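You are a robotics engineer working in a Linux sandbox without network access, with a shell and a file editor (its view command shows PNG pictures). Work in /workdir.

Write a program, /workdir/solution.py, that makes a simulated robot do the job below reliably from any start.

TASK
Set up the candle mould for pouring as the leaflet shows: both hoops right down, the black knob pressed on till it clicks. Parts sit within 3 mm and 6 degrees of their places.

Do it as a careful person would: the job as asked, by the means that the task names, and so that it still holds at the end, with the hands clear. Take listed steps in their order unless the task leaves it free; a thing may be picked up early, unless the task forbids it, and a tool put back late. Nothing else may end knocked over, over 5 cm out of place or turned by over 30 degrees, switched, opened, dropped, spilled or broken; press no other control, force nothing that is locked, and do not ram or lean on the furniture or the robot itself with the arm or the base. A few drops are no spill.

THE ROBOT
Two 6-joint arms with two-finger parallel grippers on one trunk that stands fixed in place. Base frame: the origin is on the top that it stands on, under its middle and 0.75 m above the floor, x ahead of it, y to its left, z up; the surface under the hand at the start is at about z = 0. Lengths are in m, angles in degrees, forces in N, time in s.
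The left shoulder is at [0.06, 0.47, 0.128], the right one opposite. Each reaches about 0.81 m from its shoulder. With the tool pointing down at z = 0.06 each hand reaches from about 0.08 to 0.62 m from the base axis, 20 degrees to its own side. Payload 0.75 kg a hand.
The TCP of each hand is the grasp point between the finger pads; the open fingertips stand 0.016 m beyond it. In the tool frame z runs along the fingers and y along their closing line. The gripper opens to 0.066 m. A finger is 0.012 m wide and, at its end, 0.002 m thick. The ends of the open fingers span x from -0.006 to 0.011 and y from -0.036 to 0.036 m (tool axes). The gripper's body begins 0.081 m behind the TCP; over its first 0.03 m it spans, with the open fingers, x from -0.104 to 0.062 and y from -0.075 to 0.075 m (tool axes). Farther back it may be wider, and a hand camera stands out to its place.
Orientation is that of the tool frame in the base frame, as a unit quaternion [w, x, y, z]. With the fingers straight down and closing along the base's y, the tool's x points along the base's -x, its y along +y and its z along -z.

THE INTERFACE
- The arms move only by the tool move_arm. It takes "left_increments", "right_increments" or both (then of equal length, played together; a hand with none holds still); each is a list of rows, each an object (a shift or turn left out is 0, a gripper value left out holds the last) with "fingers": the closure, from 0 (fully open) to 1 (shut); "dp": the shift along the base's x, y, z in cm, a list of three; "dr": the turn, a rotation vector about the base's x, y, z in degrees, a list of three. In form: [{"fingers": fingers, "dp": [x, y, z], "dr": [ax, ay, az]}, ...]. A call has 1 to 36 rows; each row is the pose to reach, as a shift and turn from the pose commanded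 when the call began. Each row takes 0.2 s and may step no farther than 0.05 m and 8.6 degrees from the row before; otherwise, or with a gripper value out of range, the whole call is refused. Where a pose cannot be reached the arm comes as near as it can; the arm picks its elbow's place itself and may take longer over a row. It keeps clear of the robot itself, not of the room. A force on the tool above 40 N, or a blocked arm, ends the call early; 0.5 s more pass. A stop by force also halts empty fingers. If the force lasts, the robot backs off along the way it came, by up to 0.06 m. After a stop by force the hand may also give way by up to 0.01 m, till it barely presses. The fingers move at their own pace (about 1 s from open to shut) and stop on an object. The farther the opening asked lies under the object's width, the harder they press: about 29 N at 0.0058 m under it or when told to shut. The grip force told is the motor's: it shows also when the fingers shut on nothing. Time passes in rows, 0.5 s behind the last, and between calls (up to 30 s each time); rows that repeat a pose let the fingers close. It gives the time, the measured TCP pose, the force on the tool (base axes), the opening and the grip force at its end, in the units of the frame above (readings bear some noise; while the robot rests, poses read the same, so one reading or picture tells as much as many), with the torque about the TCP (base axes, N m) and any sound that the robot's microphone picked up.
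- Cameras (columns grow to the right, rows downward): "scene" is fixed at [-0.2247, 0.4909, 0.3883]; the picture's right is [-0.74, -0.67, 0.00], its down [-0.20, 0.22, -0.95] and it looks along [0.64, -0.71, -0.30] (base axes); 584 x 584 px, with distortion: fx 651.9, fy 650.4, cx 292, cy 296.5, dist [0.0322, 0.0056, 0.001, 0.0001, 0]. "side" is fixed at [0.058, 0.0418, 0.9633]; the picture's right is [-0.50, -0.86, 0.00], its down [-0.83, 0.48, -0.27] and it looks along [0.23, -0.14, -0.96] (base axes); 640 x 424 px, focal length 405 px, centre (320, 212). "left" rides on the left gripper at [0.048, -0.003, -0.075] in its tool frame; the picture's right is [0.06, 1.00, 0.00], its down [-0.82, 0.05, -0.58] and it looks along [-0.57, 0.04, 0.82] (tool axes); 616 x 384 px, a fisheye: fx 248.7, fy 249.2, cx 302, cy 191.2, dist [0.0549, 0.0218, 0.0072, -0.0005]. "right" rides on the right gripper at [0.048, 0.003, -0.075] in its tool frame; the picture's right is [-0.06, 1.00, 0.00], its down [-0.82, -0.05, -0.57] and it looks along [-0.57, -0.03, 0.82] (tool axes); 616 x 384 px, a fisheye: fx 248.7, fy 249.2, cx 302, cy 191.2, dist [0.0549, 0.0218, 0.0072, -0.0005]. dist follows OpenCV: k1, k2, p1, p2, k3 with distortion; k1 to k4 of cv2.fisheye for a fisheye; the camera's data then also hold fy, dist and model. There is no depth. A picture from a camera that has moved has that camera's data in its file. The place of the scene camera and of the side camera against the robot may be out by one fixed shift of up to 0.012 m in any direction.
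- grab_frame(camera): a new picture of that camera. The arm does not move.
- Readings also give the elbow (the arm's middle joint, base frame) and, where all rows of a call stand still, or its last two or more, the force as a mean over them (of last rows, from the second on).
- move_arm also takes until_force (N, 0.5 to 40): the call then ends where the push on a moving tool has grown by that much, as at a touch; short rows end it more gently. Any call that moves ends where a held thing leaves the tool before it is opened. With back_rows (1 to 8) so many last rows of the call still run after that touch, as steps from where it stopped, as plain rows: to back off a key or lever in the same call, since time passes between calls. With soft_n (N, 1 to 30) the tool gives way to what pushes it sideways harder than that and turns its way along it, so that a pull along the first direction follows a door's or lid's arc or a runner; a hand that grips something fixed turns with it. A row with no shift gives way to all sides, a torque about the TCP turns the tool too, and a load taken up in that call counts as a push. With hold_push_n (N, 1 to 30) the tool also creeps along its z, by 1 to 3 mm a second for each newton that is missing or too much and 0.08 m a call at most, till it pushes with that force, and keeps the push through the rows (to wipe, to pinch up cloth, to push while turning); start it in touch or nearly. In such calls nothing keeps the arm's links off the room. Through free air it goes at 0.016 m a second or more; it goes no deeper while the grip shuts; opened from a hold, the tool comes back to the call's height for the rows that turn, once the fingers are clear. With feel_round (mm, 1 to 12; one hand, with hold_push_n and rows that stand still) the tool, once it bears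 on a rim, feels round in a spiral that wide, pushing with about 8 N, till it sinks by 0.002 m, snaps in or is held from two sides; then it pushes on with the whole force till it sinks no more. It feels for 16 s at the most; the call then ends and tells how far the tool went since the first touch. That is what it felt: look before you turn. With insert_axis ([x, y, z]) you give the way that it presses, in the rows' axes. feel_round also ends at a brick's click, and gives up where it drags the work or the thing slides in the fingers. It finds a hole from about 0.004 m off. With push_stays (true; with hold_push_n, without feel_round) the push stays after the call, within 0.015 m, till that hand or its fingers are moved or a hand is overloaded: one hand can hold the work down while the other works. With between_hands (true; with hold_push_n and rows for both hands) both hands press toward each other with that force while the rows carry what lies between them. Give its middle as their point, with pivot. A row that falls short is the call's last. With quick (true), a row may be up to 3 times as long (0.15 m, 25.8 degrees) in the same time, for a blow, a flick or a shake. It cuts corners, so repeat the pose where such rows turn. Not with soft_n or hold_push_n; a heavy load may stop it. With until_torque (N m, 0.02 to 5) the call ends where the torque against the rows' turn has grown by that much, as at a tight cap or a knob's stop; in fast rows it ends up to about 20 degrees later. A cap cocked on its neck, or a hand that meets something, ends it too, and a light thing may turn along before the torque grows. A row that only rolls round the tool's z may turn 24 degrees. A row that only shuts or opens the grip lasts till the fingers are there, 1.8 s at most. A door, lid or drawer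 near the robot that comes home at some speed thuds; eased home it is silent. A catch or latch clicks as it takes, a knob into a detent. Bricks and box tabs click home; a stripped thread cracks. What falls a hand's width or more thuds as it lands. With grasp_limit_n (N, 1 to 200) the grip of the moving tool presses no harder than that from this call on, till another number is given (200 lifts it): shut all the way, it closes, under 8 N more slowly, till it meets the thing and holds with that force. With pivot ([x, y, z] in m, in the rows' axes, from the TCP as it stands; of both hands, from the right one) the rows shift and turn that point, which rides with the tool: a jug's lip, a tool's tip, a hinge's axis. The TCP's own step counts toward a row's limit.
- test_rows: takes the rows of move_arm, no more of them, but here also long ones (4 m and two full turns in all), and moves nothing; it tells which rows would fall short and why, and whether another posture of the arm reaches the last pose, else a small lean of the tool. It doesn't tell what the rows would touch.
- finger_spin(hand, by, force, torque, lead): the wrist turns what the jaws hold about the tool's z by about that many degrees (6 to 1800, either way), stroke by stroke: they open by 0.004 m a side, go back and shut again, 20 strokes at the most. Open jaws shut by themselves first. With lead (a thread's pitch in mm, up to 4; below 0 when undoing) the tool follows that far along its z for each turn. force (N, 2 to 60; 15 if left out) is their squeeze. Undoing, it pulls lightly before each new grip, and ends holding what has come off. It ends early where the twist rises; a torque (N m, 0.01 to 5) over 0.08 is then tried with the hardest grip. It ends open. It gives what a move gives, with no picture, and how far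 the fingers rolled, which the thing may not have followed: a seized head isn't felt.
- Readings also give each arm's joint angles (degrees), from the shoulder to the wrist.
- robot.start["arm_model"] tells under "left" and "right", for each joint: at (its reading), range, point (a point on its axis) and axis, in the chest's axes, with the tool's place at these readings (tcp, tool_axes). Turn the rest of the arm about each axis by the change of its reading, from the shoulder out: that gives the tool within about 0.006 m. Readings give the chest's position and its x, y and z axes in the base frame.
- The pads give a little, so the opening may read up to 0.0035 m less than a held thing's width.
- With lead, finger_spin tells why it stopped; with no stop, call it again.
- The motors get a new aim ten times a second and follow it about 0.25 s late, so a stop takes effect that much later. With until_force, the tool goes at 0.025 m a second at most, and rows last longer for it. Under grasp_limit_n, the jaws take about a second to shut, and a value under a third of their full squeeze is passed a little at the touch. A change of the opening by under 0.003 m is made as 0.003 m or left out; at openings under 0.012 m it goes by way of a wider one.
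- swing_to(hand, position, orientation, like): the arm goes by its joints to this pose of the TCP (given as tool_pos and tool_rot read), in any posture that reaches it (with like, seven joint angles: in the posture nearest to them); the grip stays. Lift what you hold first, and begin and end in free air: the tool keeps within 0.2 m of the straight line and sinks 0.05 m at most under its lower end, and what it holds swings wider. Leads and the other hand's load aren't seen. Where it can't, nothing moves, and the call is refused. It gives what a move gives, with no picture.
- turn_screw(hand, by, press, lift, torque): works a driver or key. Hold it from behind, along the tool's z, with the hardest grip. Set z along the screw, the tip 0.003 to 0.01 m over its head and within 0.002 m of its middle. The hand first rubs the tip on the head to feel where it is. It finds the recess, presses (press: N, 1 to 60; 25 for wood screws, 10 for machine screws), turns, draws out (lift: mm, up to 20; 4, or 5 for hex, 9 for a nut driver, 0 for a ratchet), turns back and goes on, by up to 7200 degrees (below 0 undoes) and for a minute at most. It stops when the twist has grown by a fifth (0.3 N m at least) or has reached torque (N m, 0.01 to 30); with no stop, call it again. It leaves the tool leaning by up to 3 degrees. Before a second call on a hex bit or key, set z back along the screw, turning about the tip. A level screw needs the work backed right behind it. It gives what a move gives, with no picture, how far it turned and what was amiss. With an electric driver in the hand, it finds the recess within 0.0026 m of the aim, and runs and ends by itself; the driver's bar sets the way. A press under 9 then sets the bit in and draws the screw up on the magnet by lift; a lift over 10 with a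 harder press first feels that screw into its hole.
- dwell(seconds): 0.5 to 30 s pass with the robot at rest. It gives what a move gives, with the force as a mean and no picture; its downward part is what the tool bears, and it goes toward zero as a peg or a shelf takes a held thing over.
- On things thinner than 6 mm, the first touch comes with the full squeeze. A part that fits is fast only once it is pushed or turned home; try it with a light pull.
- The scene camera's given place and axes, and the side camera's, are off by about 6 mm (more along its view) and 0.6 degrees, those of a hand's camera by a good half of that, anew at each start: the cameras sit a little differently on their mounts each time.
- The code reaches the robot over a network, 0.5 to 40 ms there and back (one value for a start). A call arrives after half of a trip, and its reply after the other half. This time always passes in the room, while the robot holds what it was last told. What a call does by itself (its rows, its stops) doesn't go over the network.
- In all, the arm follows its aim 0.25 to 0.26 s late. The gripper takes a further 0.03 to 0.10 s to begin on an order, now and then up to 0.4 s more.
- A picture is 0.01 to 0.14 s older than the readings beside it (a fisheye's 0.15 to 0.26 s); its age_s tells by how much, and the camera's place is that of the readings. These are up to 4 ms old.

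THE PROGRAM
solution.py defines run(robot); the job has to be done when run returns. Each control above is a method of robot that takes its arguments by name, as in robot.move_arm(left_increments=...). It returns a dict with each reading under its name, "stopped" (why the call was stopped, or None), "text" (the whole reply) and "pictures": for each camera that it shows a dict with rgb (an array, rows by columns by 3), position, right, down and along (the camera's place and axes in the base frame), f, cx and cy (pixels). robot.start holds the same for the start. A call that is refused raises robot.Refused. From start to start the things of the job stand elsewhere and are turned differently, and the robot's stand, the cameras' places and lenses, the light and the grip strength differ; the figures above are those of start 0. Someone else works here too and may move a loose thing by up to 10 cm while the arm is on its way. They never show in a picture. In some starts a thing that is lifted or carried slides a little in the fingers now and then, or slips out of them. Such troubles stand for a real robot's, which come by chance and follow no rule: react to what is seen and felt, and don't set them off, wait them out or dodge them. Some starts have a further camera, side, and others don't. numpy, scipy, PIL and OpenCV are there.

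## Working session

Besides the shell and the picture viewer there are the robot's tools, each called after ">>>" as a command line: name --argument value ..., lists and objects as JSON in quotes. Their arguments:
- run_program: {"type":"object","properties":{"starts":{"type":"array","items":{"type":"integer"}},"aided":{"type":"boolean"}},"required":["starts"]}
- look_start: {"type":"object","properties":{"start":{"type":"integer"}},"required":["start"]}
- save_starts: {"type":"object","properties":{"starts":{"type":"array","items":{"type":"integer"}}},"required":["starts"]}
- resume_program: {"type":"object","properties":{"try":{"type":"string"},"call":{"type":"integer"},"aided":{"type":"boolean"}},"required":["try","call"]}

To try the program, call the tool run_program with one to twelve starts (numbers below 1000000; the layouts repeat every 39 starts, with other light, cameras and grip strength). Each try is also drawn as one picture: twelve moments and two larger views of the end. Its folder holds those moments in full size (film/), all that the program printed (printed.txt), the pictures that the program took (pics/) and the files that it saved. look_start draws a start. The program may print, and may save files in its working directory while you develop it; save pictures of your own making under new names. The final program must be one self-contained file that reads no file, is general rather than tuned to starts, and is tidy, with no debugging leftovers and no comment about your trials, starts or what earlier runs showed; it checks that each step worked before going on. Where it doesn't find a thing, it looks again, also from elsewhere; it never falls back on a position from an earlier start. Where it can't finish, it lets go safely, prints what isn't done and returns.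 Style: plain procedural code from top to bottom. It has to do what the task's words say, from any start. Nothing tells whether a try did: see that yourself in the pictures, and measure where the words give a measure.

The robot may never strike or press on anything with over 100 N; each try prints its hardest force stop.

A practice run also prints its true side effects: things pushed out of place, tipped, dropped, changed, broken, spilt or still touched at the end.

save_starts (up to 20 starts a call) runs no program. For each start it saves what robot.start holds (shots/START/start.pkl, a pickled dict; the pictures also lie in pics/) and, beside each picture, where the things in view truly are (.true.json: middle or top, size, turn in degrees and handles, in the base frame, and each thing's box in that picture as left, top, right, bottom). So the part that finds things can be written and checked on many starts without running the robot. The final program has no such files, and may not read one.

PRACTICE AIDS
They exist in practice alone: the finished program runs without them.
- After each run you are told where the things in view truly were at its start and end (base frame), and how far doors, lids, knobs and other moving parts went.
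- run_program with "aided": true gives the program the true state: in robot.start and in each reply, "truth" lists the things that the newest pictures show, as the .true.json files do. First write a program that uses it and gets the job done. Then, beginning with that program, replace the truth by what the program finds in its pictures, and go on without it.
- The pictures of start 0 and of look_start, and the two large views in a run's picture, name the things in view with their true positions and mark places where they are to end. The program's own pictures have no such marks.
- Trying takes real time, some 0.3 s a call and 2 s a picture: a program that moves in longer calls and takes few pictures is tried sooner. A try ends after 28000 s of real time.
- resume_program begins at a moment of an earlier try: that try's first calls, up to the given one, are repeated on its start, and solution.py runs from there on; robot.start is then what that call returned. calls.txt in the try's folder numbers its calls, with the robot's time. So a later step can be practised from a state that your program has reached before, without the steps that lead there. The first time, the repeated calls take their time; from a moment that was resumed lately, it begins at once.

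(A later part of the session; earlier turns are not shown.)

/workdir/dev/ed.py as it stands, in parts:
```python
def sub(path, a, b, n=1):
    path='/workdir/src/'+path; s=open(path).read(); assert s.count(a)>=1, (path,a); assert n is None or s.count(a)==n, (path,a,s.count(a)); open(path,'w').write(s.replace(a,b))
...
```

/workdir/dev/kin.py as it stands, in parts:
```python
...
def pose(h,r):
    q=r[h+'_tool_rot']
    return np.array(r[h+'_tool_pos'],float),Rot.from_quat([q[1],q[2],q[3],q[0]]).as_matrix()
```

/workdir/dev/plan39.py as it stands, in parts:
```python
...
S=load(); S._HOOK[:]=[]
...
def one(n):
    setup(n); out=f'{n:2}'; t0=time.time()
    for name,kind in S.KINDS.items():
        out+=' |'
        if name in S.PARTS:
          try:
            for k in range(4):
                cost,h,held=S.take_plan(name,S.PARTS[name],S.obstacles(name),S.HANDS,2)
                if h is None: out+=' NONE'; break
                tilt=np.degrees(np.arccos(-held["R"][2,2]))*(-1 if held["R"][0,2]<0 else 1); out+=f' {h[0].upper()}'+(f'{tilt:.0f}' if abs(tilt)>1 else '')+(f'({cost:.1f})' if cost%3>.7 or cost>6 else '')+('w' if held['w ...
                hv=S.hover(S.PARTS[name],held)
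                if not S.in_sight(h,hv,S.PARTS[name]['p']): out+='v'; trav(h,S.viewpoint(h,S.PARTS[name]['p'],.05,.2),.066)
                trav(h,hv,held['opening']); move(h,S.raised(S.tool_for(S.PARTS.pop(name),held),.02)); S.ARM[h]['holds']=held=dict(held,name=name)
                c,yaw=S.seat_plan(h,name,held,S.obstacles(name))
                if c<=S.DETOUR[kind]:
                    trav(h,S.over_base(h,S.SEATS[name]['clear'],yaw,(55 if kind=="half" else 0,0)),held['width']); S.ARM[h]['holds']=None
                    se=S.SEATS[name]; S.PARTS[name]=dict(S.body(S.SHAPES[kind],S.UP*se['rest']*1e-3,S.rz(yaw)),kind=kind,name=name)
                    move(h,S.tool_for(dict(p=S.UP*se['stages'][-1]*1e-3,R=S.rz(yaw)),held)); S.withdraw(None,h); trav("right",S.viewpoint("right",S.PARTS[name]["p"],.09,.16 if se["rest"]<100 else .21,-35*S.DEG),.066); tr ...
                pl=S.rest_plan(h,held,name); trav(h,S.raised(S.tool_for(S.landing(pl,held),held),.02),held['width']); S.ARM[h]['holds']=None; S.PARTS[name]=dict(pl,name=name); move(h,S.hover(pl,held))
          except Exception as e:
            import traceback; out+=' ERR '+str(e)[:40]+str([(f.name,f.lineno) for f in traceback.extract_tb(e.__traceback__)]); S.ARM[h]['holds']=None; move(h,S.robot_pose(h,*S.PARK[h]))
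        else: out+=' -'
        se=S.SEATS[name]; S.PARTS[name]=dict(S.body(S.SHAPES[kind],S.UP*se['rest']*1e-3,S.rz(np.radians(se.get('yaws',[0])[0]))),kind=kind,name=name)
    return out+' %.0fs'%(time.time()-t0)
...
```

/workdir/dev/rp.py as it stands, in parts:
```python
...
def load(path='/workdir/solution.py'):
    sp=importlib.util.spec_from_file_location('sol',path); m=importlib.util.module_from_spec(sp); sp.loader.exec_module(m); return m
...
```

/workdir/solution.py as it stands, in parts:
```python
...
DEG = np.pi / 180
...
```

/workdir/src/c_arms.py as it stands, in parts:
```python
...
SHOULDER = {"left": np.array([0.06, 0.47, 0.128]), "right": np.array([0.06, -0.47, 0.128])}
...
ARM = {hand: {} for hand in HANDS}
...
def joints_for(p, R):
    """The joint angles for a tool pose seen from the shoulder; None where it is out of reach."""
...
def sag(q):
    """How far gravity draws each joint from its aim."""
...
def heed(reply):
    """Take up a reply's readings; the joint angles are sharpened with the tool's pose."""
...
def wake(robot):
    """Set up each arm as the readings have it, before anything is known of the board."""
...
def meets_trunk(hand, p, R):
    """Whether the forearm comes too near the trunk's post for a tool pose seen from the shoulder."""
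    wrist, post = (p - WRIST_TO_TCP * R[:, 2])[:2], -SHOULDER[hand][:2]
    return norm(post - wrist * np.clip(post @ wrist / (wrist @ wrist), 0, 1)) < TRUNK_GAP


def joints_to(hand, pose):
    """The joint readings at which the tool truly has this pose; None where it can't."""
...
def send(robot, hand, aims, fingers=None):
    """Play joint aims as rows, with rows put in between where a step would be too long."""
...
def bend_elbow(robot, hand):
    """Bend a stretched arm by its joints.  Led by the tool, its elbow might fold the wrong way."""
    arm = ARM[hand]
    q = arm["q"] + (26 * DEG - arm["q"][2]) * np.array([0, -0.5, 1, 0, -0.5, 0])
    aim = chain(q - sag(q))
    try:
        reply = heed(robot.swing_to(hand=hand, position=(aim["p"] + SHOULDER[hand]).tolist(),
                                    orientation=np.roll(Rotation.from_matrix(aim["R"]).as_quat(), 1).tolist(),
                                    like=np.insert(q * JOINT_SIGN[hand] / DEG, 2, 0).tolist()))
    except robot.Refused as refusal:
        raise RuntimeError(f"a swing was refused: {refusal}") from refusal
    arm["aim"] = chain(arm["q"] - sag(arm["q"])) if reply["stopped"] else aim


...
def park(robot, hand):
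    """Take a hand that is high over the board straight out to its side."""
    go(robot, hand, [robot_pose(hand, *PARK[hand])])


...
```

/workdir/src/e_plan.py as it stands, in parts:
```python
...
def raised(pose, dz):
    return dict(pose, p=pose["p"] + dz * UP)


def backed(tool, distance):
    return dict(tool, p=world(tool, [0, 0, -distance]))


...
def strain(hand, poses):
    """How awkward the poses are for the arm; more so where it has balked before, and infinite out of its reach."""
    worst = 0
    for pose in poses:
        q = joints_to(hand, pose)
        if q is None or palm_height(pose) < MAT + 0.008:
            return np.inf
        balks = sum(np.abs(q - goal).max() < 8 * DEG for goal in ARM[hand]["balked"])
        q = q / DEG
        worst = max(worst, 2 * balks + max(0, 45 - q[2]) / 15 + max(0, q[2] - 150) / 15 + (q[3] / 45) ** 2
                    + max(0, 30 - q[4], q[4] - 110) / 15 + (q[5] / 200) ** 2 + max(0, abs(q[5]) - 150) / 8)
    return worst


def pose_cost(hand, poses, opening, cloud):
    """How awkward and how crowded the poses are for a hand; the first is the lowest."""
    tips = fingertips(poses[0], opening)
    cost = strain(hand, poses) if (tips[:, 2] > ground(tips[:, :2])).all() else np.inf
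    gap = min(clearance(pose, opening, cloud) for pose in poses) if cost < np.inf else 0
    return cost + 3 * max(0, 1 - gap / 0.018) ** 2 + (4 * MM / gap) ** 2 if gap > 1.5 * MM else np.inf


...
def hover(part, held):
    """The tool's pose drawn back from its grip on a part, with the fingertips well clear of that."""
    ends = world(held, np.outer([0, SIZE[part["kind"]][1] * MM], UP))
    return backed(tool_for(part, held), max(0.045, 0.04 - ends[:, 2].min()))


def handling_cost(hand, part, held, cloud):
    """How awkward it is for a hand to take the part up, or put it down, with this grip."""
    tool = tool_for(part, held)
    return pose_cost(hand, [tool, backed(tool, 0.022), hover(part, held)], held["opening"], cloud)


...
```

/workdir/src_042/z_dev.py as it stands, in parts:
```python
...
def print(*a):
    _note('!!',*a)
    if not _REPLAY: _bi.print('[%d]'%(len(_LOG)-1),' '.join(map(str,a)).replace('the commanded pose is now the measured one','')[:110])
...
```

>>> save_starts --starts '[468,473,474,477,478,479,480,488,494,505,507,512,513,516,517,518,519,527,533,544]'

```text
shots/468: start.pkl, pics/000_scene.true.json, pics/000_right.true.json, pics/000_left.true.json, pics/000_side.true.json
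shots/473: start.pkl, pics/000_scene.true.json, pics/000_right.true.json, pics/000_left.true.json, pics/000_side.true.json
shots/474: start.pkl, pics/000_scene.true.json, pics/000_right.true.json, pics/000_left.true.json, pics/000_side.true.json
shots/477: start.pkl, pics/000_scene.true.json, pics/000_right.true.json, pics/000_left.true.json, pics/000_side.true.json
shots/478: start.pkl, pics/000_scene.true.json, pics/000_right.true.json, pics/000_left.true.json, pics/000_side.true.json
shots/479: start.pkl, pics/000_scene.true.json, pics/000_right.true.json, pics/000_left.true.json, pics/000_side.true.json
shots/480: start.pkl, pics/000_scene.true.json, pics/000_right.true.json, pics/000_left.true.json, pics/000_side.true.json
shots/488: start.pkl, pics/000_scene.true.json, pics/000_right.true.json, pics/000_left.true.json, pics/000_side.true.json
shots/494: start.pkl, pics/000_scene.true.json, pics/000_right.true.json, pics/000_left.true.json, pics/000_side.true.json
shots/505: start.pkl, pics/000_scene.true.json, pics/000_right.true.json, pics/000_left.true.json, pics/000_side.true.json
shots/507: start.pkl, pics/000_scene.true.json, pics/000_right.true.json, pics/000_left.true.json, pics/000_side.true.json
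shots/512: start.pkl, pics/000_scene.true.json, pics/000_right.true.json, pics/000_left.true.json, pics/000_side.true.json
shots/513: start.pkl, pics/000_scene.true.json, pics/000_right.true.json, pics/000_left.true.json, pics/000_side.true.json
shots/516: start.pkl, pics/000_scene.true.json, pics/000_right.true.json, pics/000_left.true.json, pics/000_side.true.json
shots/517: start.pkl, pics/000_scene.true.json, pics/000_right.true.json, pics/000_left.true.json, pics/000_side.true.json
shots/518: start.pkl, pics/000_scene.true.json, pics/000_right.true.json, pics/000_left.true.json, pics/000_side.true.json
shots/519: start.pkl, pics/000_scene.true.json, pics/000_right.true.json, pics/000_left.true.json, pics/000_side.true.json
shots/527: start.pkl, pics/000_scene.true.json, pics/000_right.true.json, pics/000_left.true.json, pics/000_side.true.json
shots/533: start.pkl, pics/000_scene.true.json, pics/000_right.true.json, pics/000_left.true.json, pics/000_side.true.json
shots/544: start.pkl, pics/000_scene.true.json, pics/000_right.true.json, pics/000_left.true.json, pics/000_side.true.json
```

```bash
cd /workdir/dev; sed -i 's/(-1 if held\["R"\]\[0,2\]<0 else 1)/(-1 if held["R"][0,2]>0 else 1)/' plan39.py; sed -n 39,42p plan39.py | cut -c1-200; cat > t56.py <<'PY'
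from plan39 import *
import plan39
def move(h,pose):
    q=S.joints_to(h,pose)
    if q is None:
        p=pose['p']-S.ARM[h]['errors'][6:9]; print('NONE',h,pose['p'],np.degrees(S.joints_for(p,pose['R'])),S.meets_trunk(h,p,pose['R']))
    S.ARM[h]['q']=q
plan39.move=move
print(one(3))
import glob
for n in [468, 473, 474, 477, 478, 479, 480, 488, 494, 505, 507, 512, 513, 516, 517, 518, 519, 527, 533, 544]:
    s=pickle.load(open(f'/workdir/shots/{n}/start.pkl','rb')); print(n,n%39,np.round(s['left_tool_pos'],3),s['left_joint angles'][3],np.round(s['right_tool_pos'],2),s['right_joint angles'][3])
PY
python3 t56.py
```

```text
                c,yaw=S.seat_plan(h,name,held,S.obstacles(name))
                if c<=S.DETOUR[kind]:
                    trav(h,S.over_base(h,S.SEATS[name]['clear'],yaw,(55 if kind=="half" else 0,0)),held['width']); S.ARM[h]['holds']=None
                    se=S.SEATS[name]; S.PARTS[name]=dict(S.body(S.SHAPES[kind],S.UP*se['rest']*1e-3,S.rz(yaw)),kind=kind,name=name)
NONE right [0.04 0.24 0.05] [64.35 65.28 16.94 -2.22 77.9   6.43] False
 3 | R | R(1.7) | R(2.3) | R | R | R10 | R | R20 ERR unsupported operand type(s) for +: 'None[('one', 41), ('trav', 25), ('route', 1354), ('tool_of', 647), ('tool_at', 642)] 8s
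468 0 [0.39 0.47 0.21] 97.2 [ 0.39 -0.34  0.22] 91.5
473 5 [0.29 0.01 0.22] 33.1 [ 0.3  -0.3   0.33] 81.1
474 6 [ 0.29 -0.    0.22] 20.1 [ 0.3  -0.33  0.34] 78.7
477 9 [0.29 0.   0.22] 26.2 [ 0.38 -0.44  0.25] 94.7
478 10 [0.4  0.47 0.25] 90.1 [ 0.26 -0.37  0.26] 108.2
479 11 [0.35 0.03 0.22] 14.2 [ 0.29 -0.3   0.32] 84.2
480 12 [0.39 0.47 0.2 ] 99.4 [ 0.31 -0.42  0.35] 81.6
488 20 [0.4  0.47 0.27] 86.0 [ 0.31 -0.43  0.28] 101.0
494 26 [0.4  0.47 0.2 ] 99.3 [ 0.27 -0.23  0.31] 79.4
505 37 [ 0.29 -0.    0.22] 16.7 [ 0.29 -0.3   0.31] 86.7
507 0 [0.29 0.   0.22] 24.5 [ 0.38 -0.31  0.27] 82.0
512 5 [0.4  0.47 0.27] 85.5 [ 0.31 -0.36  0.28] 96.1
513 6 [0.29 0.   0.22] 28.8 [ 0.31 -0.38  0.28] 97.1
516 9 [0.4  0.47 0.24] 91.7 [ 0.3  -0.34  0.25] 101.8
517 10 [0.4  0.47 0.2 ] 99.4 [ 0.29 -0.31  0.34] 79.3
518 11 [0.35 0.04 0.22] 26.6 [ 0.37 -0.38  0.25] 92.7
519 12 [0.29 0.   0.22] 28.0 [ 0.28 -0.31  0.34] 80.1
527 20 [0.4  0.47 0.28] 84.5 [ 0.37 -0.43  0.28] 87.5
533 26 [0.35 0.03 0.22] 17.6 [ 0.31 -0.29  0.33] 76.7
544 37 [0.35 0.03 0.22] 17.0 [ 0.31 -0.28  0.3 ] 84.0
```

```bash
cd /workdir; cat > /tmp/e2.py <<'PY'
import sys; sys.path.insert(0,'/workdir/dev')
from ed import *
sub('e_plan.py','''        worst = max(worst, 2 * balks + max(0, 45 - q[2]) / 15 + max(0, q[2] - 150) / 15 + (q[3] / 45) ** 2
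''','''        elbow = np.interp(q[2], [18, 28, 45, 150, 172], [4, 1.15, 0, 0, 1.5])
        worst = max(worst, 2 * balks + elbow + (q[3] / 45) ** 2
''')
sub('e_plan.py','''    return pose_cost(hand, [tool, backed(tool, 0.022), hover(part, held)], held["opening"], cloud)''',
'''    return pose_cost(hand, [tool, raised(tool, 0.02), backed(tool, 0.022), hover(part, held)], held["opening"], cloud)''')
PY
python3 /tmp/e2.py && ./build.sh && cd dev && (time python3 plan39.py > /tmp/plan_after.txt) 2>&1 | grep real; diff <(sed 's/ [0-9]*s$//' /tmp/plan_before.txt) <(sed 's/ [0-9]*s$//' /tmp/plan_after.txt) | grep '^[<>]' | sort -k2,2n -s | cut -c1-220; grep -c . /tmp/plan_after.txt; grep -n "def strain" -A16 ../solution.py
```

```text
real	2m31.053s
<  1 | R20(0.7) | R | L R | R | R | R | R | R20(0.7)
>  1 | R20(0.7) | R | L R | R | R-20(1.3) | R | R | R20(0.7)
<  3 | R | R(1.7) | R(2.3) | R | R | R10 | R | R20
>  3 | R | R(2.7) | R(2.3) | R | R | R10 | R | L R
<  6 | R30(1.5) | R | L R | R | R | R | R | L R
>  6 | R30(1.8) | R | L R | R | R | R | R | L R
<  8 | R40(2.5) | L R | R | R | R | R20(0.8) | R | L R
>  8 | R40(2.8) | L R | R | R | R | R20(0.8) | R | L R
< 11 | R20(0.7) | L R | R | R | R | R | R | L R
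> 11 | R20(0.9) | L R | R | R | R | R | R | L R
< 13 | R30(1.5) | R(0.7) | R | R | R | R | R | L R
> 13 | R30(1.9) | R(0.7) | R | R | R | R | R | L R
< 18 | R20(0.7) | L R | R | R | R | R20(1.1) | R | L R
> 18 | R20(0.7) | L R | R | R | R | R30(1.2) | R | L R
< 22 | R80(9.6)v | R(1.0) | R | R | R | R | R | L R
> 22 | R80(9.8)v | R(1.0) | R | R | R | R | R | L R
< 23 | R | L R | R R | R | R | R30(1.9) | R | L R
> 23 | R | L R | R R | R | R | R40(1.9) | R | L R
< 24 | R30(1.6) | L R | R | R | R | R30(1.8) | R | L R
> 24 | R30(1.9) | L R | R | R | R | R40(1.9) | R | L R
< 28 | R20(0.7) | R(1.4) | L R | R | R | R | R | L R
> 28 | R20(0.7) | R(1.7) | L R | R | R | R | R | L R
< 29 | R20(0.7) | L R | R | R | R | R30(1.1) | R | L R
> 29 | R20(0.7) | L R | R | R | R | R30(1.2) | R | L R
< 31 | R10 | R | R | R | R | R | R | L R
> 31 | R10 | R | R | R | R-10 | R | R | L R
< 35 | R20(0.8) | R | L R | R | R | R | R | L R
> 35 | R20(1.0) | R | L R | R | R | R | R | L R
38
1301:def strain(hand, poses):
1302-    """How awkward the poses are for the arm; more so where it has balked before, and infinite out of its reach."""
1303-    worst = 0
1304-    for pose in poses:
1305-        q = joints_to(hand, pose)
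1306-        if q is None or palm_height(pose) < MAT + 0.008:
1307-            return np.inf
1308-        balks = sum(np.abs(q - goal).max() < 8 * DEG for goal in ARM[hand]["balked"])
1309-        q = q / DEG
1310-        elbow = np.interp(q[2], [18, 28, 45, 150, 172], [4, 1.15, 0, 0, 1.5])
1311-        worst = max(worst, 2 * balks + elbow + (q[3] / 45) ** 2
1312-                    + max(0, 30 - q[4], q[4] - 110) / 15 + (q[5] / 200) ** 2 + max(0, abs(q[5]) - 150) / 8)
1313-    return worst
1314-
1315-
1316-def pose_cost(hand, poses, opening, cloud):
1317-    """How awkward and how crowded the poses are for a hand; the first is the lowest."""
```

>>> run_program --starts '[429,430,469,479,460,432,452,453]' --aided false

```text
start 429: the program ran to its end; ended at 611 s after 253 calls; force stops 0; side effects: none; picture: runs/048_start429/film.png
truly, at the start (base frame, m): wick pin middle [0.486, -0.127, 0.087], turned 5.0 degrees; mould half middle [0.293, 0.003, 0.059], turned -43.0 degrees; mould half middle [0.254, 0.129, 0.059], turned -46.0 degrees; large hoop middle [0.222, -0.214, 0.017], turned 58.0 degrees; small hoop middle [0.319, -0.229, 0.017], turned 72.0 degrees; pouring collar middle [0.499, -0.246, 0.023], turned 115.0 degrees; centring bar middle [0.448, -0.342, 0.016], turned -111.0 degrees; wick knob middle [0.396, 0.182, 0.02], turned 13.0 degrees; mould base middle [0.365, -0.115, 0.022], turned -90.0 degrees; mould kit board middle [0.385, -0.115, 0.011], turned -90.0 degrees; mould leaflet middle [0.669, -0.105, 0.133], turned -91.0 degrees
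truly, at the end (base frame, m): wick pin middle [0.365, -0.114, 0.093], turned 21.0 degrees; mould half middle [0.366, -0.126, 0.075], turned -90.0 degrees; mould half middle [0.366, -0.103, 0.075], turned 89.0 degrees; large hoop middle [0.366, -0.115, 0.043], turned 54.0 degrees; small hoop middle [0.365, -0.114, 0.095], turned 160.0 degrees; pouring collar middle [0.365, -0.115, 0.127], turned 160.0 degrees; centring bar middle [0.365, -0.114, 0.148], turned -92.0 degrees; wick knob middle [0.365, -0.114, 0.168], turned -17.0 degrees; tea towel middle [0.421, 0.5, 0.003], its own corners [[0.536, 0.667, 0.001], [0.531, 0.665, 0.003], [0.532, 0.659, 0.004], [0.532, 0.654, 0.006]], 26% lying open
[2] looking round: the left arm was stopped: stopped in row 31 (left hand): the arm was blocked; 
[253] The mould is set up.

start 430: the program ran to its end; ended at 579 s after 242 calls; force stops 0; side effects: none; picture: runs/048_start430/film.png
truly, at the start (base frame, m): wick pin middle [0.43, -0.009, 0.087], turned -45.0 degrees; mould half middle [0.286, 0.071, 0.059], turned -8.0 degrees; mould half middle [0.196, -0.203, 0.059], turned 141.0 degrees; large hoop middle [0.198, -0.299, 0.017], turned -140.0 degrees; small hoop middle [0.176, -0.39, 0.017], turned -95.0 degrees; pouring collar middle [0.436, -0.23, 0.023], turned -32.0 degrees; centring bar middle [0.436, -0.467, 0.016], turned -50.0 degrees; wick knob middle [0.407, 0.062, 0.02], turned -43.0 degrees; tea towel middle [0.372, 0.4, 0.003], its own corners [[0.486, 0.567, 0.001], [0.481, 0.565, 0.003], [0.482, 0.559, 0.004], [0.482, 0.554, 0.006]], 26% lying open; mould base middle [0.315, -0.215, 0.022], turned -90.0 degrees; mould kit board middle [0.335, -0.215, 0.011], turned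 -90.0 degrees
truly, at the end (base frame, m): wick pin middle [0.315, -0.215, 0.093], turned -60.0 degrees; mould half middle [0.315, -0.226, 0.075], turned -90.0 degrees; mould half middle [0.315, -0.203, 0.075], turned 90.0 degrees; large hoop middle [0.315, -0.214, 0.043], turned 175.0 degrees; small hoop middle [0.315, -0.215, 0.095], turned -79.0 degrees; pouring collar middle [0.315, -0.215, 0.127], turned 29.0 degrees; centring bar middle [0.314, -0.216, 0.148], turned 90.0 degrees; wick knob middle [0.314, -0.215, 0.168], turned -58.0 degrees; tea towel middle [0.372, 0.4, 0.003], its own corners [[0.486, 0.567, 0.001], [0.481, 0.565, 0.003], [0.482, 0.559, 0.004], [0.482, 0.554, 0.006]], 26% lying open; mould base middle [0.315, -0.215, 0.022], turned -90.0 degrees; mould kit board middle [0.335, -0.215, 0.011], turned -90.0 degrees
[158] collar: it isn't where it was
[242] The mould is set up.

start 469: the program ran to its end; ended at 561 s after 228 calls; force stops 0; side effects: none; picture: runs/048_start469/film.png
truly, at the start (base frame, m): wick pin middle [0.43, -0.009, 0.087], turned -45.0 degrees; mould half middle [0.286, 0.071, 0.059], turned -8.0 degrees; mould half middle [0.196, -0.203, 0.059], turned 141.0 degrees; large hoop middle [0.198, -0.299, 0.017], turned -140.0 degrees; small hoop middle [0.176, -0.39, 0.017], turned -95.0 degrees; pouring collar middle [0.436, -0.23, 0.023], turned -32.0 degrees; centring bar middle [0.436, -0.467, 0.016], turned -50.0 degrees; wick knob middle [0.407, 0.062, 0.02], turned -43.0 degrees; tea towel middle [0.372, 0.4, 0.003], its own corners [[0.486, 0.567, 0.001], [0.481, 0.565, 0.003], [0.482, 0.559, 0.004], [0.482, 0.554, 0.006]], 26% lying open; mould base middle [0.315, -0.215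, 0.022], turned -90.0 degrees; mould kit board middle [0.335, -0.215, 0.011], turned -90.0 degrees; mould leaflet middle [0.62, -0.215, 0.133], turned -90.0 degrees; ball finial middle [0.41, -0.26, 0.672], turned -90.0 degrees; folded pink t-shirt middle [0.542, 0.545, 0.681], turned -89.0 degrees; lantern kit board middle [0.525, -0.215, 0.662], turned -90.0 degrees
truly, at the end (base frame, m): wick pin middle [0.315, -0.215, 0.093], turned -60.0 degrees; mould half middle [0.315, -0.204, 0.075], turned 90.0 degrees; mould half middle [0.315, -0.227, 0.075], turned -90.0 degrees; large hoop middle [0.314, -0.215, 0.043], turned 173.0 degrees; small hoop middle [0.315, -0.215, 0.095], turned -80.0 degrees; pouring collar middle [0.315, -0.215, 0.127], turned -2.0 degrees; centring bar middle [0.315, -0.215, 0.148], turned 90.0 degrees; wick knob middle [0.315, -0.215, 0.168], turned -64.0 degrees; tea towel middle [0.372, 0.4, 0.003], its own corners [[0.486, 0.567, 0.001], [0.481, 0.565, 0.003], [0.482, 0.559, 0.004], [0.482, 0.554, 0.006]], 26% lying open; mould base middle [0.315, -0.215, 0.022], turned -90.0 degrees; mould kit board middle [0.335, -0.215, 0.011], turned -90.0 degrees
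[228] The mould is set up.

start 479: the program ran to its end; ended at 586 s after 242 calls; force stops 0; side effects: none; picture: runs/048_start479/film.png
truly, at the start (base frame, m): wick pin middle [0.397, 0.05, 0.087], turned -178.0 degrees; mould half middle [0.291, -0.01, 0.059], turned -176.0 degrees; mould half middle [0.238, 0.154, 0.059], turned -34.0 degrees; large hoop middle [0.302, -0.303, 0.017], turned 92.0 degrees; small hoop middle [0.293, -0.393, 0.017], turned 88.0 degrees; pouring collar middle [0.479, -0.105, 0.023], turned -24.0 degrees; centring bar middle [0.448, -0.398, 0.016], turned -32.0 degrees; wick knob middle [0.389, 0.172, 0.02], turned 162.0 degrees; mould base middle [0.365, -0.115, 0.022], turned -90.0 degrees; mould kit board middle [0.385, -0.115, 0.011], turned -90.0 degrees; mould leaflet middle [0.67, -0.115, 0.133], turned -90.0 degrees
truly, at the end (base frame, m): wick pin middle [0.365, -0.115, 0.093], turned 169.0 degrees; mould half middle [0.366, -0.103, 0.075], turned 90.0 degrees; mould half middle [0.366, -0.126, 0.075], turned -90.0 degrees; large hoop middle [0.365, -0.115, 0.043], turned 90.0 degrees; small hoop middle [0.365, -0.115, 0.095], turned 117.0 degrees; pouring collar middle [0.365, -0.115, 0.127], turned -9.0 degrees; centring bar middle [0.366, -0.115, 0.148], turned 90.0 degrees; wick knob middle [0.365, -0.115, 0.168], turned 145.0 degrees; tea towel middle [0.422, 0.5, 0.003], its own corners [[0.536, 0.667, 0.001], [0.531, 0.665, 0.003], [0.532, 0.658, 0.004], [0.532, 0.654, 0.006]], 26% lying open
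[206] knob: it isn't where it was
[242] The mould is set up.

start 460: the program ran to its end; ended at 547 s after 237 calls; force stops 0; side effects: none; picture: runs/048_start460/film.png
truly, at the start (base frame, m): wick pin middle [0.291, 0.023, 0.087], turned 87.0 degrees; mould half middle [0.189, -0.029, 0.059], turned 111.0 degrees; mould half middle [0.2, -0.131, 0.059], turned -81.0 degrees; large hoop middle [0.181, -0.218, 0.017], turned 76.0 degrees; small hoop middle [0.191, -0.366, 0.017], turned 157.0 degrees; pouring collar middle [0.44, -0.147, 0.023], turned -110.0 degrees; centring bar middle [0.353, -0.443, 0.016], turned 93.0 degrees; wick knob middle [0.319, 0.144, 0.02], turned 29.0 degrees; tea towel middle [0.372, 0.45, 0.003], its own corners [[0.486, 0.617, 0.001], [0.481, 0.615, 0.003], [0.482, 0.608, 0.004], [0.482, 0.604, 0.006]], 26% lying open; mould base middle [0.315, -0.165, 0.022], turned -90.0 degrees; mould kit board middle [0.335, -0.165, 0.011], turned -90.0 degrees; mould leaflet middle [0.62, -0.165, 0.133], turned -90.0 degrees
truly, at the end (base frame, m): wick pin middle [0.315, -0.165, 0.093], turned 72.0 degrees; mould half middle [0.314, -0.153, 0.075], turned 92.0 degrees; mould half middle [0.315, -0.176, 0.075], turned -88.0 degrees; large hoop middle [0.314, -0.165, 0.043], turned 32.0 degrees; small hoop middle [0.314, -0.165, 0.095], turned 141.0 degrees; pouring collar middle [0.314, -0.166, 0.127], turned -110.0 degrees; centring bar middle [0.315, -0.164, 0.148], turned 90.0 degrees; wick knob middle [0.315, -0.165, 0.168], turned -16.0 degrees; tea towel middle [0.372, 0.45, 0.003], its own corners [[0.486, 0.617, 0.001], [0.481, 0.615, 0.003], [0.482, 0.608, 0.004], [0.482, 0.604, 0.006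]], 26% lying open; mould base middle [0.315, -0.165, 0.022], turned -90.0 degrees; mould kit board middle [0.335, -0.165, 0.011], turned -90.0 degrees
[113] small hoop: it isn't where it was
[237] The mould is set up.

start 432: the program ran to its end; ended at 960 s after 372 calls; force stops 0; side effects: none; picture: runs/048_start432/film.png
truly, at the start (base frame, m): wick pin middle [0.435, -0.157, 0.087], turned 83.0 degrees; mould half middle [0.179, -0.029, 0.059], turned -88.0 degrees; mould half middle [0.178, 0.077, 0.059], turned 162.0 degrees; large hoop middle [0.175, -0.257, 0.017], turned 175.0 degrees; small hoop middle [0.232, -0.402, 0.017], turned 128.0 degrees; pouring collar middle [0.475, -0.074, 0.023], turned -166.0 degrees; centring bar middle [0.373, -0.43, 0.016], turned 30.0 degrees; wick knob middle [0.353, 0.123, 0.02], turned -122.0 degrees; tea towel middle [0.371, 0.5, 0.003], its own corners [[0.486, 0.667, 0.001], [0.481, 0.665, 0.003], [0.482, 0.659, 0.004], [0.482, 0.654, 0.006]], 26% lying open; mould base middle [0.315, -0.115, 0.022], turned -90.0 degrees; mould kit board middle [0.335, -0.115, 0.011], turned -90.0 degrees
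truly, at the end (base frame, m): wick pin middle [0.315, -0.115, 0.093], turned 99.0 degrees; mould half middle [0.315, -0.126, 0.075], turned -90.0 degrees; mould half middle [0.315, -0.103, 0.075], turned 90.0 degrees; large hoop middle [0.315, -0.115, 0.043], turned -180.0 degrees; small hoop middle [0.315, -0.115, 0.095], turned 158.0 degrees; pouring collar middle [0.315, -0.115, 0.127], turned -164.0 degrees; centring bar middle [0.315, -0.115, 0.148], turned 90.0 degrees; wick knob middle [0.315, -0.115, 0.168], turned -167.0 degrees; tea towel middle [0.371, 0.5, 0.003], its own corners [[0.486, 0.667, 0.001], [0.481, 0.665, 0.003], [0.482, 0.659, 0.004], [0.482, 0.654, 0.006]], 26% lying open
[75] second half: the right arm was stopped: stopped in row 6 (right hand): the held thing left the tool; 
[108] second half: the fingers missed it
[134] second half: the right hand can't reach [-0.129  0.089  0.085]
[148] second half: the left arm was stopped: stopped in row 4 (left hand): the held thing left the tool; 
[178] second half: the right arm was stopped: stopped in row 6 (right hand): the held thing left the tool; 
[372] The mould is set up.

start 452: the program ran to its end; ended at 645 s after 267 calls; force stops 0; side effects: none; picture: runs/048_start452/film.png
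truly, at the start (base frame, m): wick pin middle [0.471, -0.171, 0.087], turned -125.0 degrees; mould half middle [0.294, -0.006, 0.059], turned -122.0 degrees; mould half middle [0.25, 0.164, 0.059], turned -12.0 degrees; large hoop middle [0.289, -0.256, 0.017], turned -173.0 degrees; small hoop middle [0.315, -0.335, 0.017], turned -90.0 degrees; pouring collar middle [0.514, 0.047, 0.023], turned -93.0 degrees; centring bar middle [0.394, -0.41, 0.016], turned -48.0 degrees; wick knob middle [0.4, 0.167, 0.02], turned 47.0 degrees; mould base middle [0.365, -0.115, 0.022], turned -90.0 degrees; mould kit board middle [0.385, -0.115, 0.011], turned -90.0 degrees; thumb nut middle [0.515, -0.4, 0.667], turned -90.0 degrees; thumb nut middle [0.515, -0.345, 0.667], turned -90.0 degrees; mould leaflet middle [0.67, -0.115, 0.133], turned -90.0 degrees; thumb nut middle [0.515, -0.29, 0.667], turned -90.0 degrees; thumb nut middle [0.515, -0.235, 0.667], turned -90.0 degrees
truly, at the end (base frame, m): wick pin middle [0.365, -0.115, 0.093], turned -65.0 degrees; mould half middle [0.365, -0.103, 0.075], turned 90.0 degrees; mould half middle [0.365, -0.126, 0.075], turned -90.0 degrees; large hoop middle [0.365, -0.114, 0.043], turned 171.0 degrees; small hoop middle [0.366, -0.115, 0.095], turned -45.0 degrees; pouring collar middle [0.365, -0.114, 0.127], turned -77.0 degrees; centring bar middle [0.366, -0.115, 0.148], turned 90.0 degrees; wick knob middle [0.365, -0.115, 0.168], turned 32.0 degrees; tea towel middle [0.422, 0.5, 0.003], its own corners [[0.536, 0.667, 0.001], [0.531, 0.665, 0.003], [0.532, 0.658, 0.004], [0.532, 0.654, 0.006]], 26% lying open
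[146] small hoop: it isn't where it was
[267] The mould is set up.

start 453: the program ran to its end; ended at 581 s after 240 calls; force stops 0; side effects: none; picture: runs/048_start453/film.png
truly, at the start (base frame, m): wick pin middle [0.433, 0.088, 0.087], turned 95.0 degrees; mould half middle [0.272, -0.063, 0.059], turned -3.0 degrees; mould half middle [0.281, 0.12, 0.059], turned -177.0 degrees; large hoop middle [0.238, -0.16, 0.017], turned 8.0 degrees; small hoop middle [0.259, -0.346, 0.017], turned 59.0 degrees; pouring collar middle [0.517, 0.045, 0.023], turned -9.0 degrees; centring bar middle [0.445, -0.432, 0.016], turned 135.0 degrees; wick knob middle [0.437, 0.156, 0.02], turned -86.0 degrees; mould base middle [0.365, -0.115, 0.022], turned -90.0 degrees; mould kit board middle [0.385, -0.115, 0.011], turned -90.0 degrees; mould leaflet middle [0.67, -0.115, 0.133], turned -90.0 degrees
truly, at the end (base frame, m): wick pin middle [0.366, -0.115, 0.093], turned 83.0 degrees; mould half middle [0.366, -0.104, 0.075], turned 91.0 degrees; mould half middle [0.366, -0.127, 0.075], turned -89.0 degrees; large hoop middle [0.366, -0.116, 0.043], turned -35.0 degrees; small hoop middle [0.366, -0.115, 0.095], turned 73.0 degrees; pouring collar middle [0.366, -0.115, 0.127], turned -9.0 degrees; centring bar middle [0.366, -0.115, 0.148], turned -91.0 degrees; wick knob middle [0.366, -0.115, 0.168], turned -101.0 degrees; tea towel middle [0.422, 0.5, 0.003], its own corners [[0.536, 0.667, 0.001], [0.531, 0.665, 0.003], [0.532, 0.658, 0.004], [0.532, 0.654, 0.006]], 26% lying open
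[240] The mould is set up.
```

```bash
cd /workdir; python3 - <<'PY'
import pickle,numpy as np
for s in (429,479):
    L=pickle.load(open(f'runs/048_start{s}/log.pkl','rb'))
    for n,k,r in L[:6]: print(n, {a:np.round(b,3).tolist() for a,b in k.items()} if n=='swing_to' else '', np.round(r['left_tool_pos'],3), r['left_joint angles'], [l for l in r['text'].split('\n') if not l.startswith(('t:','left_','right_','chest'))] if n!='start' else '')
    k=L[2][1]['left_increments']; print([np.round(r['dp'],2).tolist() for r in k[:4]])
PY
sed -n '/second half (call/,/large hoop/p' runs/048_start432/notes.txt | cut -c1-170 | head -110
```

```text
start  [ 0.287 -0.006  0.219] [64.4, 50.2, 0.0, 11.0, 0.1, 120.0, 64.0] 
== second half (call 67, pic 22)
  take second half 2.72 right tilt 0 open 56 pinch (8.0 0.0 90.0) (-127.5 187.9 9.0)
  fit pic23 second half 0.62/176 (-126.4 188.3 8.6) moved (1.1 0.3 -0.3) (0.2 -0.0 0.8)
  fit pic24 second half 0.68/266 (-126.3 187.6 10.0) moved (0.2 -0.7 1.3) (-0.2 -0.0 -0.2)
  settle 1 (-0.4 -0.8 -0.5)
  shut 39.5
== second half (call 74, pic 24)
  call 75 ['stopped in row 6 (right hand): the held thing left the tool; the commanded pose is now the measured one']
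!! second half: the right arm was stopped: stopped in row 6 (right hand): the held thing left the tool; the commanded pose is now the measured one
== second half (call 75, pic 24)
  register pic26 0.81/188 (-0.2 -1.1 3.9)
== second half (call 82, pic 26)
  take second half 17.20 left tilt 125 open 60 pinch (2.0 0.0 50.0) (-126.2 170.3 36.2)
  fit pic27 second half 0.79/266 (-126.7 170.1 36.3) moved (-0.5 -0.2 0.1) (-3.8 1.1 -0.5)
  fit pic28 second half 0.78/402 (-126.5 170.1 36.4) moved (0.2 -0.1 0.1) (-0.2 0.2 0.1)
  settle 0 (-0.6 -0.2 -0.0)
  shut 44.7
== second half (call 91, pic 28)
  held pic29 second half 0.69/330 at (-119.7 148.3 51.2) change (-0.1 0.1 0.0) (-0.0 -0.1 0.2)
  settle 1 (-0.8 -0.8 -0.2)
  foot put (-119.7 149.2 31.3) [1.3, -2.3, 0.7]
== second half (call 97, pic 29)
  take second half 6.16 right tilt 65 open 60 pinch (2.0 0.0 50.0) (-119.7 149.2 31.9)
  fit pic30 second half 0.25/83 (-117.5 151.3 31.8) moved (2.2 2.1 -0.1) (-0.1 -8.1 -1.8)
  fit pic31 second half 0.20/94 (-118.6 149.1 35.8) moved (-1.1 -2.2 4.0) (2.8 -10.4 0.9)
  settle 2 (-0.4 -0.8 0.9)
  shut 0.0
!! second half: the fingers missed it
== second half (call 108, pic 31)
== second half (call 115, pic 33)
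  take second half 15.68 left tilt 95 open 60 pinch (2.0 0.0 50.0) (-131.3 153.9 32.0)
  fit pic34 second half 0.56/119 (-131.1 154.4 31.6) moved (0.3 0.5 -0.4) (-1.8 1.2 -0.2)
  fit pic35 second half 0.82/443 (-131.4 154.7 31.6) moved (-0.3 0.3 -0.0) (-0.1 -0.2 0.1)
  settle 0 (-0.3 -0.2 0.1)
  shut 44.7
== second half (call 124, pic 35)
  held pic36 second half 0.77/385 at (-121.3 170.0 51.3) change (-0.2 -0.2 0.3) (0.1 -0.2 -0.3)
  settle 1 (0.3 -0.7 -0.2)
  foot put (-119.4 169.5 32.0) [-0.4, 0.9, 2.3]
== second half (call 130, pic 36)
  take second half 6.38 right tilt 65 open 60 pinch (2.0 0.0 50.0) (-119.4 169.5 31.9)
  fit pic37 second half 0.22/83 (-118.3 169.9 32.1) moved (1.1 0.4 0.1) (-0.1 -8.9 -1.7)
!! second half: the right hand can't reach [-0.129  0.089  0.085]
== second half (call 134, pic 37)
  take second half 7.15 left tilt 75 open 57 pinch (2.0 0.0 74.0) (-118.3 169.9 32.1)
  fit pic38 second half 0.32/57 (-118.6 168.3 32.3) moved (-0.3 -1.6 0.3) (0.7 4.0 -1.8)
  fit pic39 second half 0.70/254 (-123.8 170.1 31.5) moved (-5.2 1.8 -0.8) (-0.7 -6.4 3.5)
  settle 2 (0.6 -0.0 0.4)
  shut 40.7
== second half (call 147, pic 39)
  call 148 ['stopped in row 4 (left hand): the held thing left the tool; the commanded pose is now the measured one']
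!! second half: the left arm was stopped: stopped in row 4 (left hand): the held thing left the tool; the commanded pose is now the measured one
== second half (call 148, pic 39)
== second half (call 157, pic 41)
  take second half 6.40 right tilt 65 open 60 pinch (2.0 0.0 50.0) (-111.4 155.0 31.8)
  fit pic42 second half 0.59/185 (-110.9 155.8 31.3) moved (0.5 0.8 -0.5) (-0.1 2.2 -0.0)
  fit pic43 second half 0.66/307 (-110.8 155.2 31.9) moved (0.0 -0.7 0.7) (0.9 -0.1 -0.1)
  settle 1 (-0.5 -0.6 1.0)
  shut 44.5
== second half (call 165, pic 43)
  held pic44 second half 0.63/275 at (161.2 -158.3 26.0) change (1.0 0.4 0.4) (-1.0 0.7 -0.4)
  settle 1 (-1.1 -1.5 -1.0)
  foot put (161.1 -158.4 10.8) [-1.8, -2.3, 1.7]
== second half (call 172, pic 44)
  take second half 0.31 right tilt 0 open 56 pinch (8.0 0.0 90.0) (161.1 -158.4 9.0)
  fit pic45 second half 0.36/106 (160.7 -158.0 8.9) moved (-0.3 0.4 -0.1) (-0.1 0.0 3.2)
  fit pic46 second half 0.41/158 (160.5 -158.1 9.3) moved (-0.2 -0.1 0.4) (0.0 0.0 -0.3)
  settle 0 (0.1 0.1 1.1)
  shut 39.7
  call 178 ['stopped in row 6 (right hand): the held thing left the tool; the commanded pose is now the measured one']
!! second half: the right arm was stopped: stopped in row 6 (right hand): the held thing left the tool; the commanded pose is now the measured one
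== second half (call 178, pic 46)
== second half (call 185, pic 48)
  take second half 0.30 right tilt 0 open 56 pinch (8.0 0.0 90.0) (151.7 -133.9 9.0)
  fit pic49 second half 0.32/94 (152.0 -134.1 9.4) moved (0.3 -0.2 0.4) (-0.0 -0.1 -0.4)
  fit pic50 second half 0.40/156 (150.7 -134.5 9.2) moved (-1.3 -0.4 -0.2) (-0.0 0.2 0.2)
  settle 2 (1.1 0.8 1.6)
  shut 39.5
== second half (call 195, pic 50)
  held pic51 second half 0.71/253 at (-1.2 53.2 45.2) change (0.3 1.5 -0.2) (-0.9 0.4 -1.3)
  held pic52 second half 0.54/153 at (0.9 6.9 41.7) change (0.7 0.2 0.3) (-0.0 0.5 0.0)
  settle 4 (-1.9 0.8 0.7)
  foot 30 (0.7 -0.3 29.1) [0.2, 0.5, -0.8]
  foot 22.5 (0.8 1.1 24.8) [-1.6, -2.9, 0.3]
== second half (call 209, pic 52)
  judge pic54 second half 0.63/121 (0.4 0.1 25.0) moved (0.1 -0.2 -0.0) (0.2 0.4 2.9)
== large hoop (call 213, pic 54)Traceback (most recent call last):
  File "<stdin>", line 4, in <module>
    return _wrapfunc(a, 'round', decimals=decimals, out=out)
    return _wrapit(obj, method, *args, **kwds)
    result = getattr(arr, method)(*args, **kwds)
numpy._core._exceptions._UFuncNoLoopError: ufunc 'multiply' did not contain a loop with signature matching types (dtype('<U4'), dtype('float64')) -> None
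```

```bash
cd /workdir; python3 - <<'PY'
import pickle,numpy as np
for s in (429,479):
    L=pickle.load(open(f'runs/048_start{s}/log.pkl','rb'))
    for n,k,r in L[:5]: print(n, {a:np.round(b,3).tolist() for a,b in k.items() if a!='hand'} if n=='swing_to' else '', np.round(r['left_tool_pos'],3), r['left_joint angles'], [l for l in r['text'].split('\n') if not l.startswith(('t:','left_','right_','chest'))] if n!='start' else '')
    k=L[2][1]['left_increments']; print([np.round(r['dp'],2).tolist() for r in k[:4]],len(k))
PY
```

```text
start  [ 0.287 -0.006  0.219] [64.4, 50.2, 0.0, 11.0, 0.1, 120.0, 64.0] 
swing_to {'position': [0.285, -0.0, 0.231], 'orientation': [0.002, 0.003, 1.0, -0.004], 'like': [64.45, 42.759, 0.0, 26.0, 0.056, 112.557, 64.086]} [ 0.285 -0.001  0.222] [64.4, 54.0, 0.0, 2.5, 0.1, 125.2, 64.0] []
move_arm  [0.398 0.09  0.262] [48.3, 49.8, 0.0, 2.1, 0.4, 126.8, 43.4] ["left joints allow a turn about the tool's z of: [0.0, 0.0]", 'stops so far: 1', 'stopped in row 31 (left hand): the arm was blocked; the commanded pose is now the measured one']
swing_to {'position': [0.394, 0.094, 0.274], 'orientation': [0.017, 0.044, 0.999, -0.021], 'like': [48.271, 37.847, 0.0, 26.0, 0.33, 114.859, 43.418]} [0.396 0.092 0.266] [48.3, 48.7, 0.0, 3.3, 0.4, 126.8, 43.4] ['stops so far: 1']
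move_arm  [0.299 0.42  0.251] [11.6, -21.5, 0.0, 107.4, 0.1, 94.2, 1.5] ["left joints allow a turn about the tool's z of: [170.0, -170.0]", 'stops so far: 1']
[[0.16, 1.1, 0.98], [0.19, 2.04, 0.97], [0.22, 3.1, 0.98], [0.26, 4.3, 0.98]] 31
start  [0.351 0.031 0.218] [56.4, 48.7, 0.0, 14.2, 0.1, 118.5, 56.0] 
swing_to {'position': [0.348, 0.036, 0.231], 'orientation': [0.002, 0.004, 1.0, -0.003], 'like': [56.421, 42.777, 0.0, 26.0, 0.064, 112.61, 55.996]} [0.35  0.033 0.212] [56.4, 43.9, 0.0, 24.9, 0.1, 113.2, 55.9] []
move_arm  [0.3  0.42 0.25] [11.9, -21.4, 0.0, 107.4, 0.0, 94.1, 1.9] ["left joints allow a turn about the tool's z of: [170.0, -170.0]"]
move_arm  [0.3  0.42 0.25] [11.9, -21.4, 0.0, 107.3, 0.0, 94.2, 1.9] ["right joints allow a turn about the tool's z of: [120.0, -220.0]"]Traceback (most recent call last):
  File "<stdin>", line 4, in <module>
KeyError: 'left_tool_pos'
```

```bash
cd /workdir; cat > /tmp/e3.py <<'PY'
import sys; sys.path.insert(0,'/workdir/dev')
from ed import *
sub('c_arms.py','''    q = arm["q"] + (26 * DEG - arm["q"][2]) * np.array([0, -0.5, 1, 0, -0.5, 0])''',
'''    q = arm["q"] + (55 * DEG - arm["q"][2]) * np.array([0, -0.6, 1, 0, -0.4, 0])''')
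sub('c_arms.py','''"""Bend a stretched arm by its joints.  Led by the tool, its elbow might fold the wrong way."""''',
'''"""Swing a stretched arm up and back by its joints.  Led by the tool, its elbow might fold the wrong way."""''')
PY
python3 /tmp/e3.py; cat src/[a-w]_*.py > solution.py; cat >> solution.py <<'PY'


def run(robot):
    def show(tag):
        r = heed(robot.dwell(seconds=0.5))
        print(tag, np.round(r["left_tool_pos"], 3), r["left_joint angles"], np.round(ARM["left"]["aim"]["p"] + SHOULDER["left"], 3))
    wake(robot)
    show("start")
    bend_elbow(robot, "left")
    show("bent")
    send(robot, "left", [ARM["left"]["q"] - sag(ARM["left"]["q"])] * 3)
    show("held")
    park(robot, "left")
    show("parked")
PY
```

```text
(no output)
```

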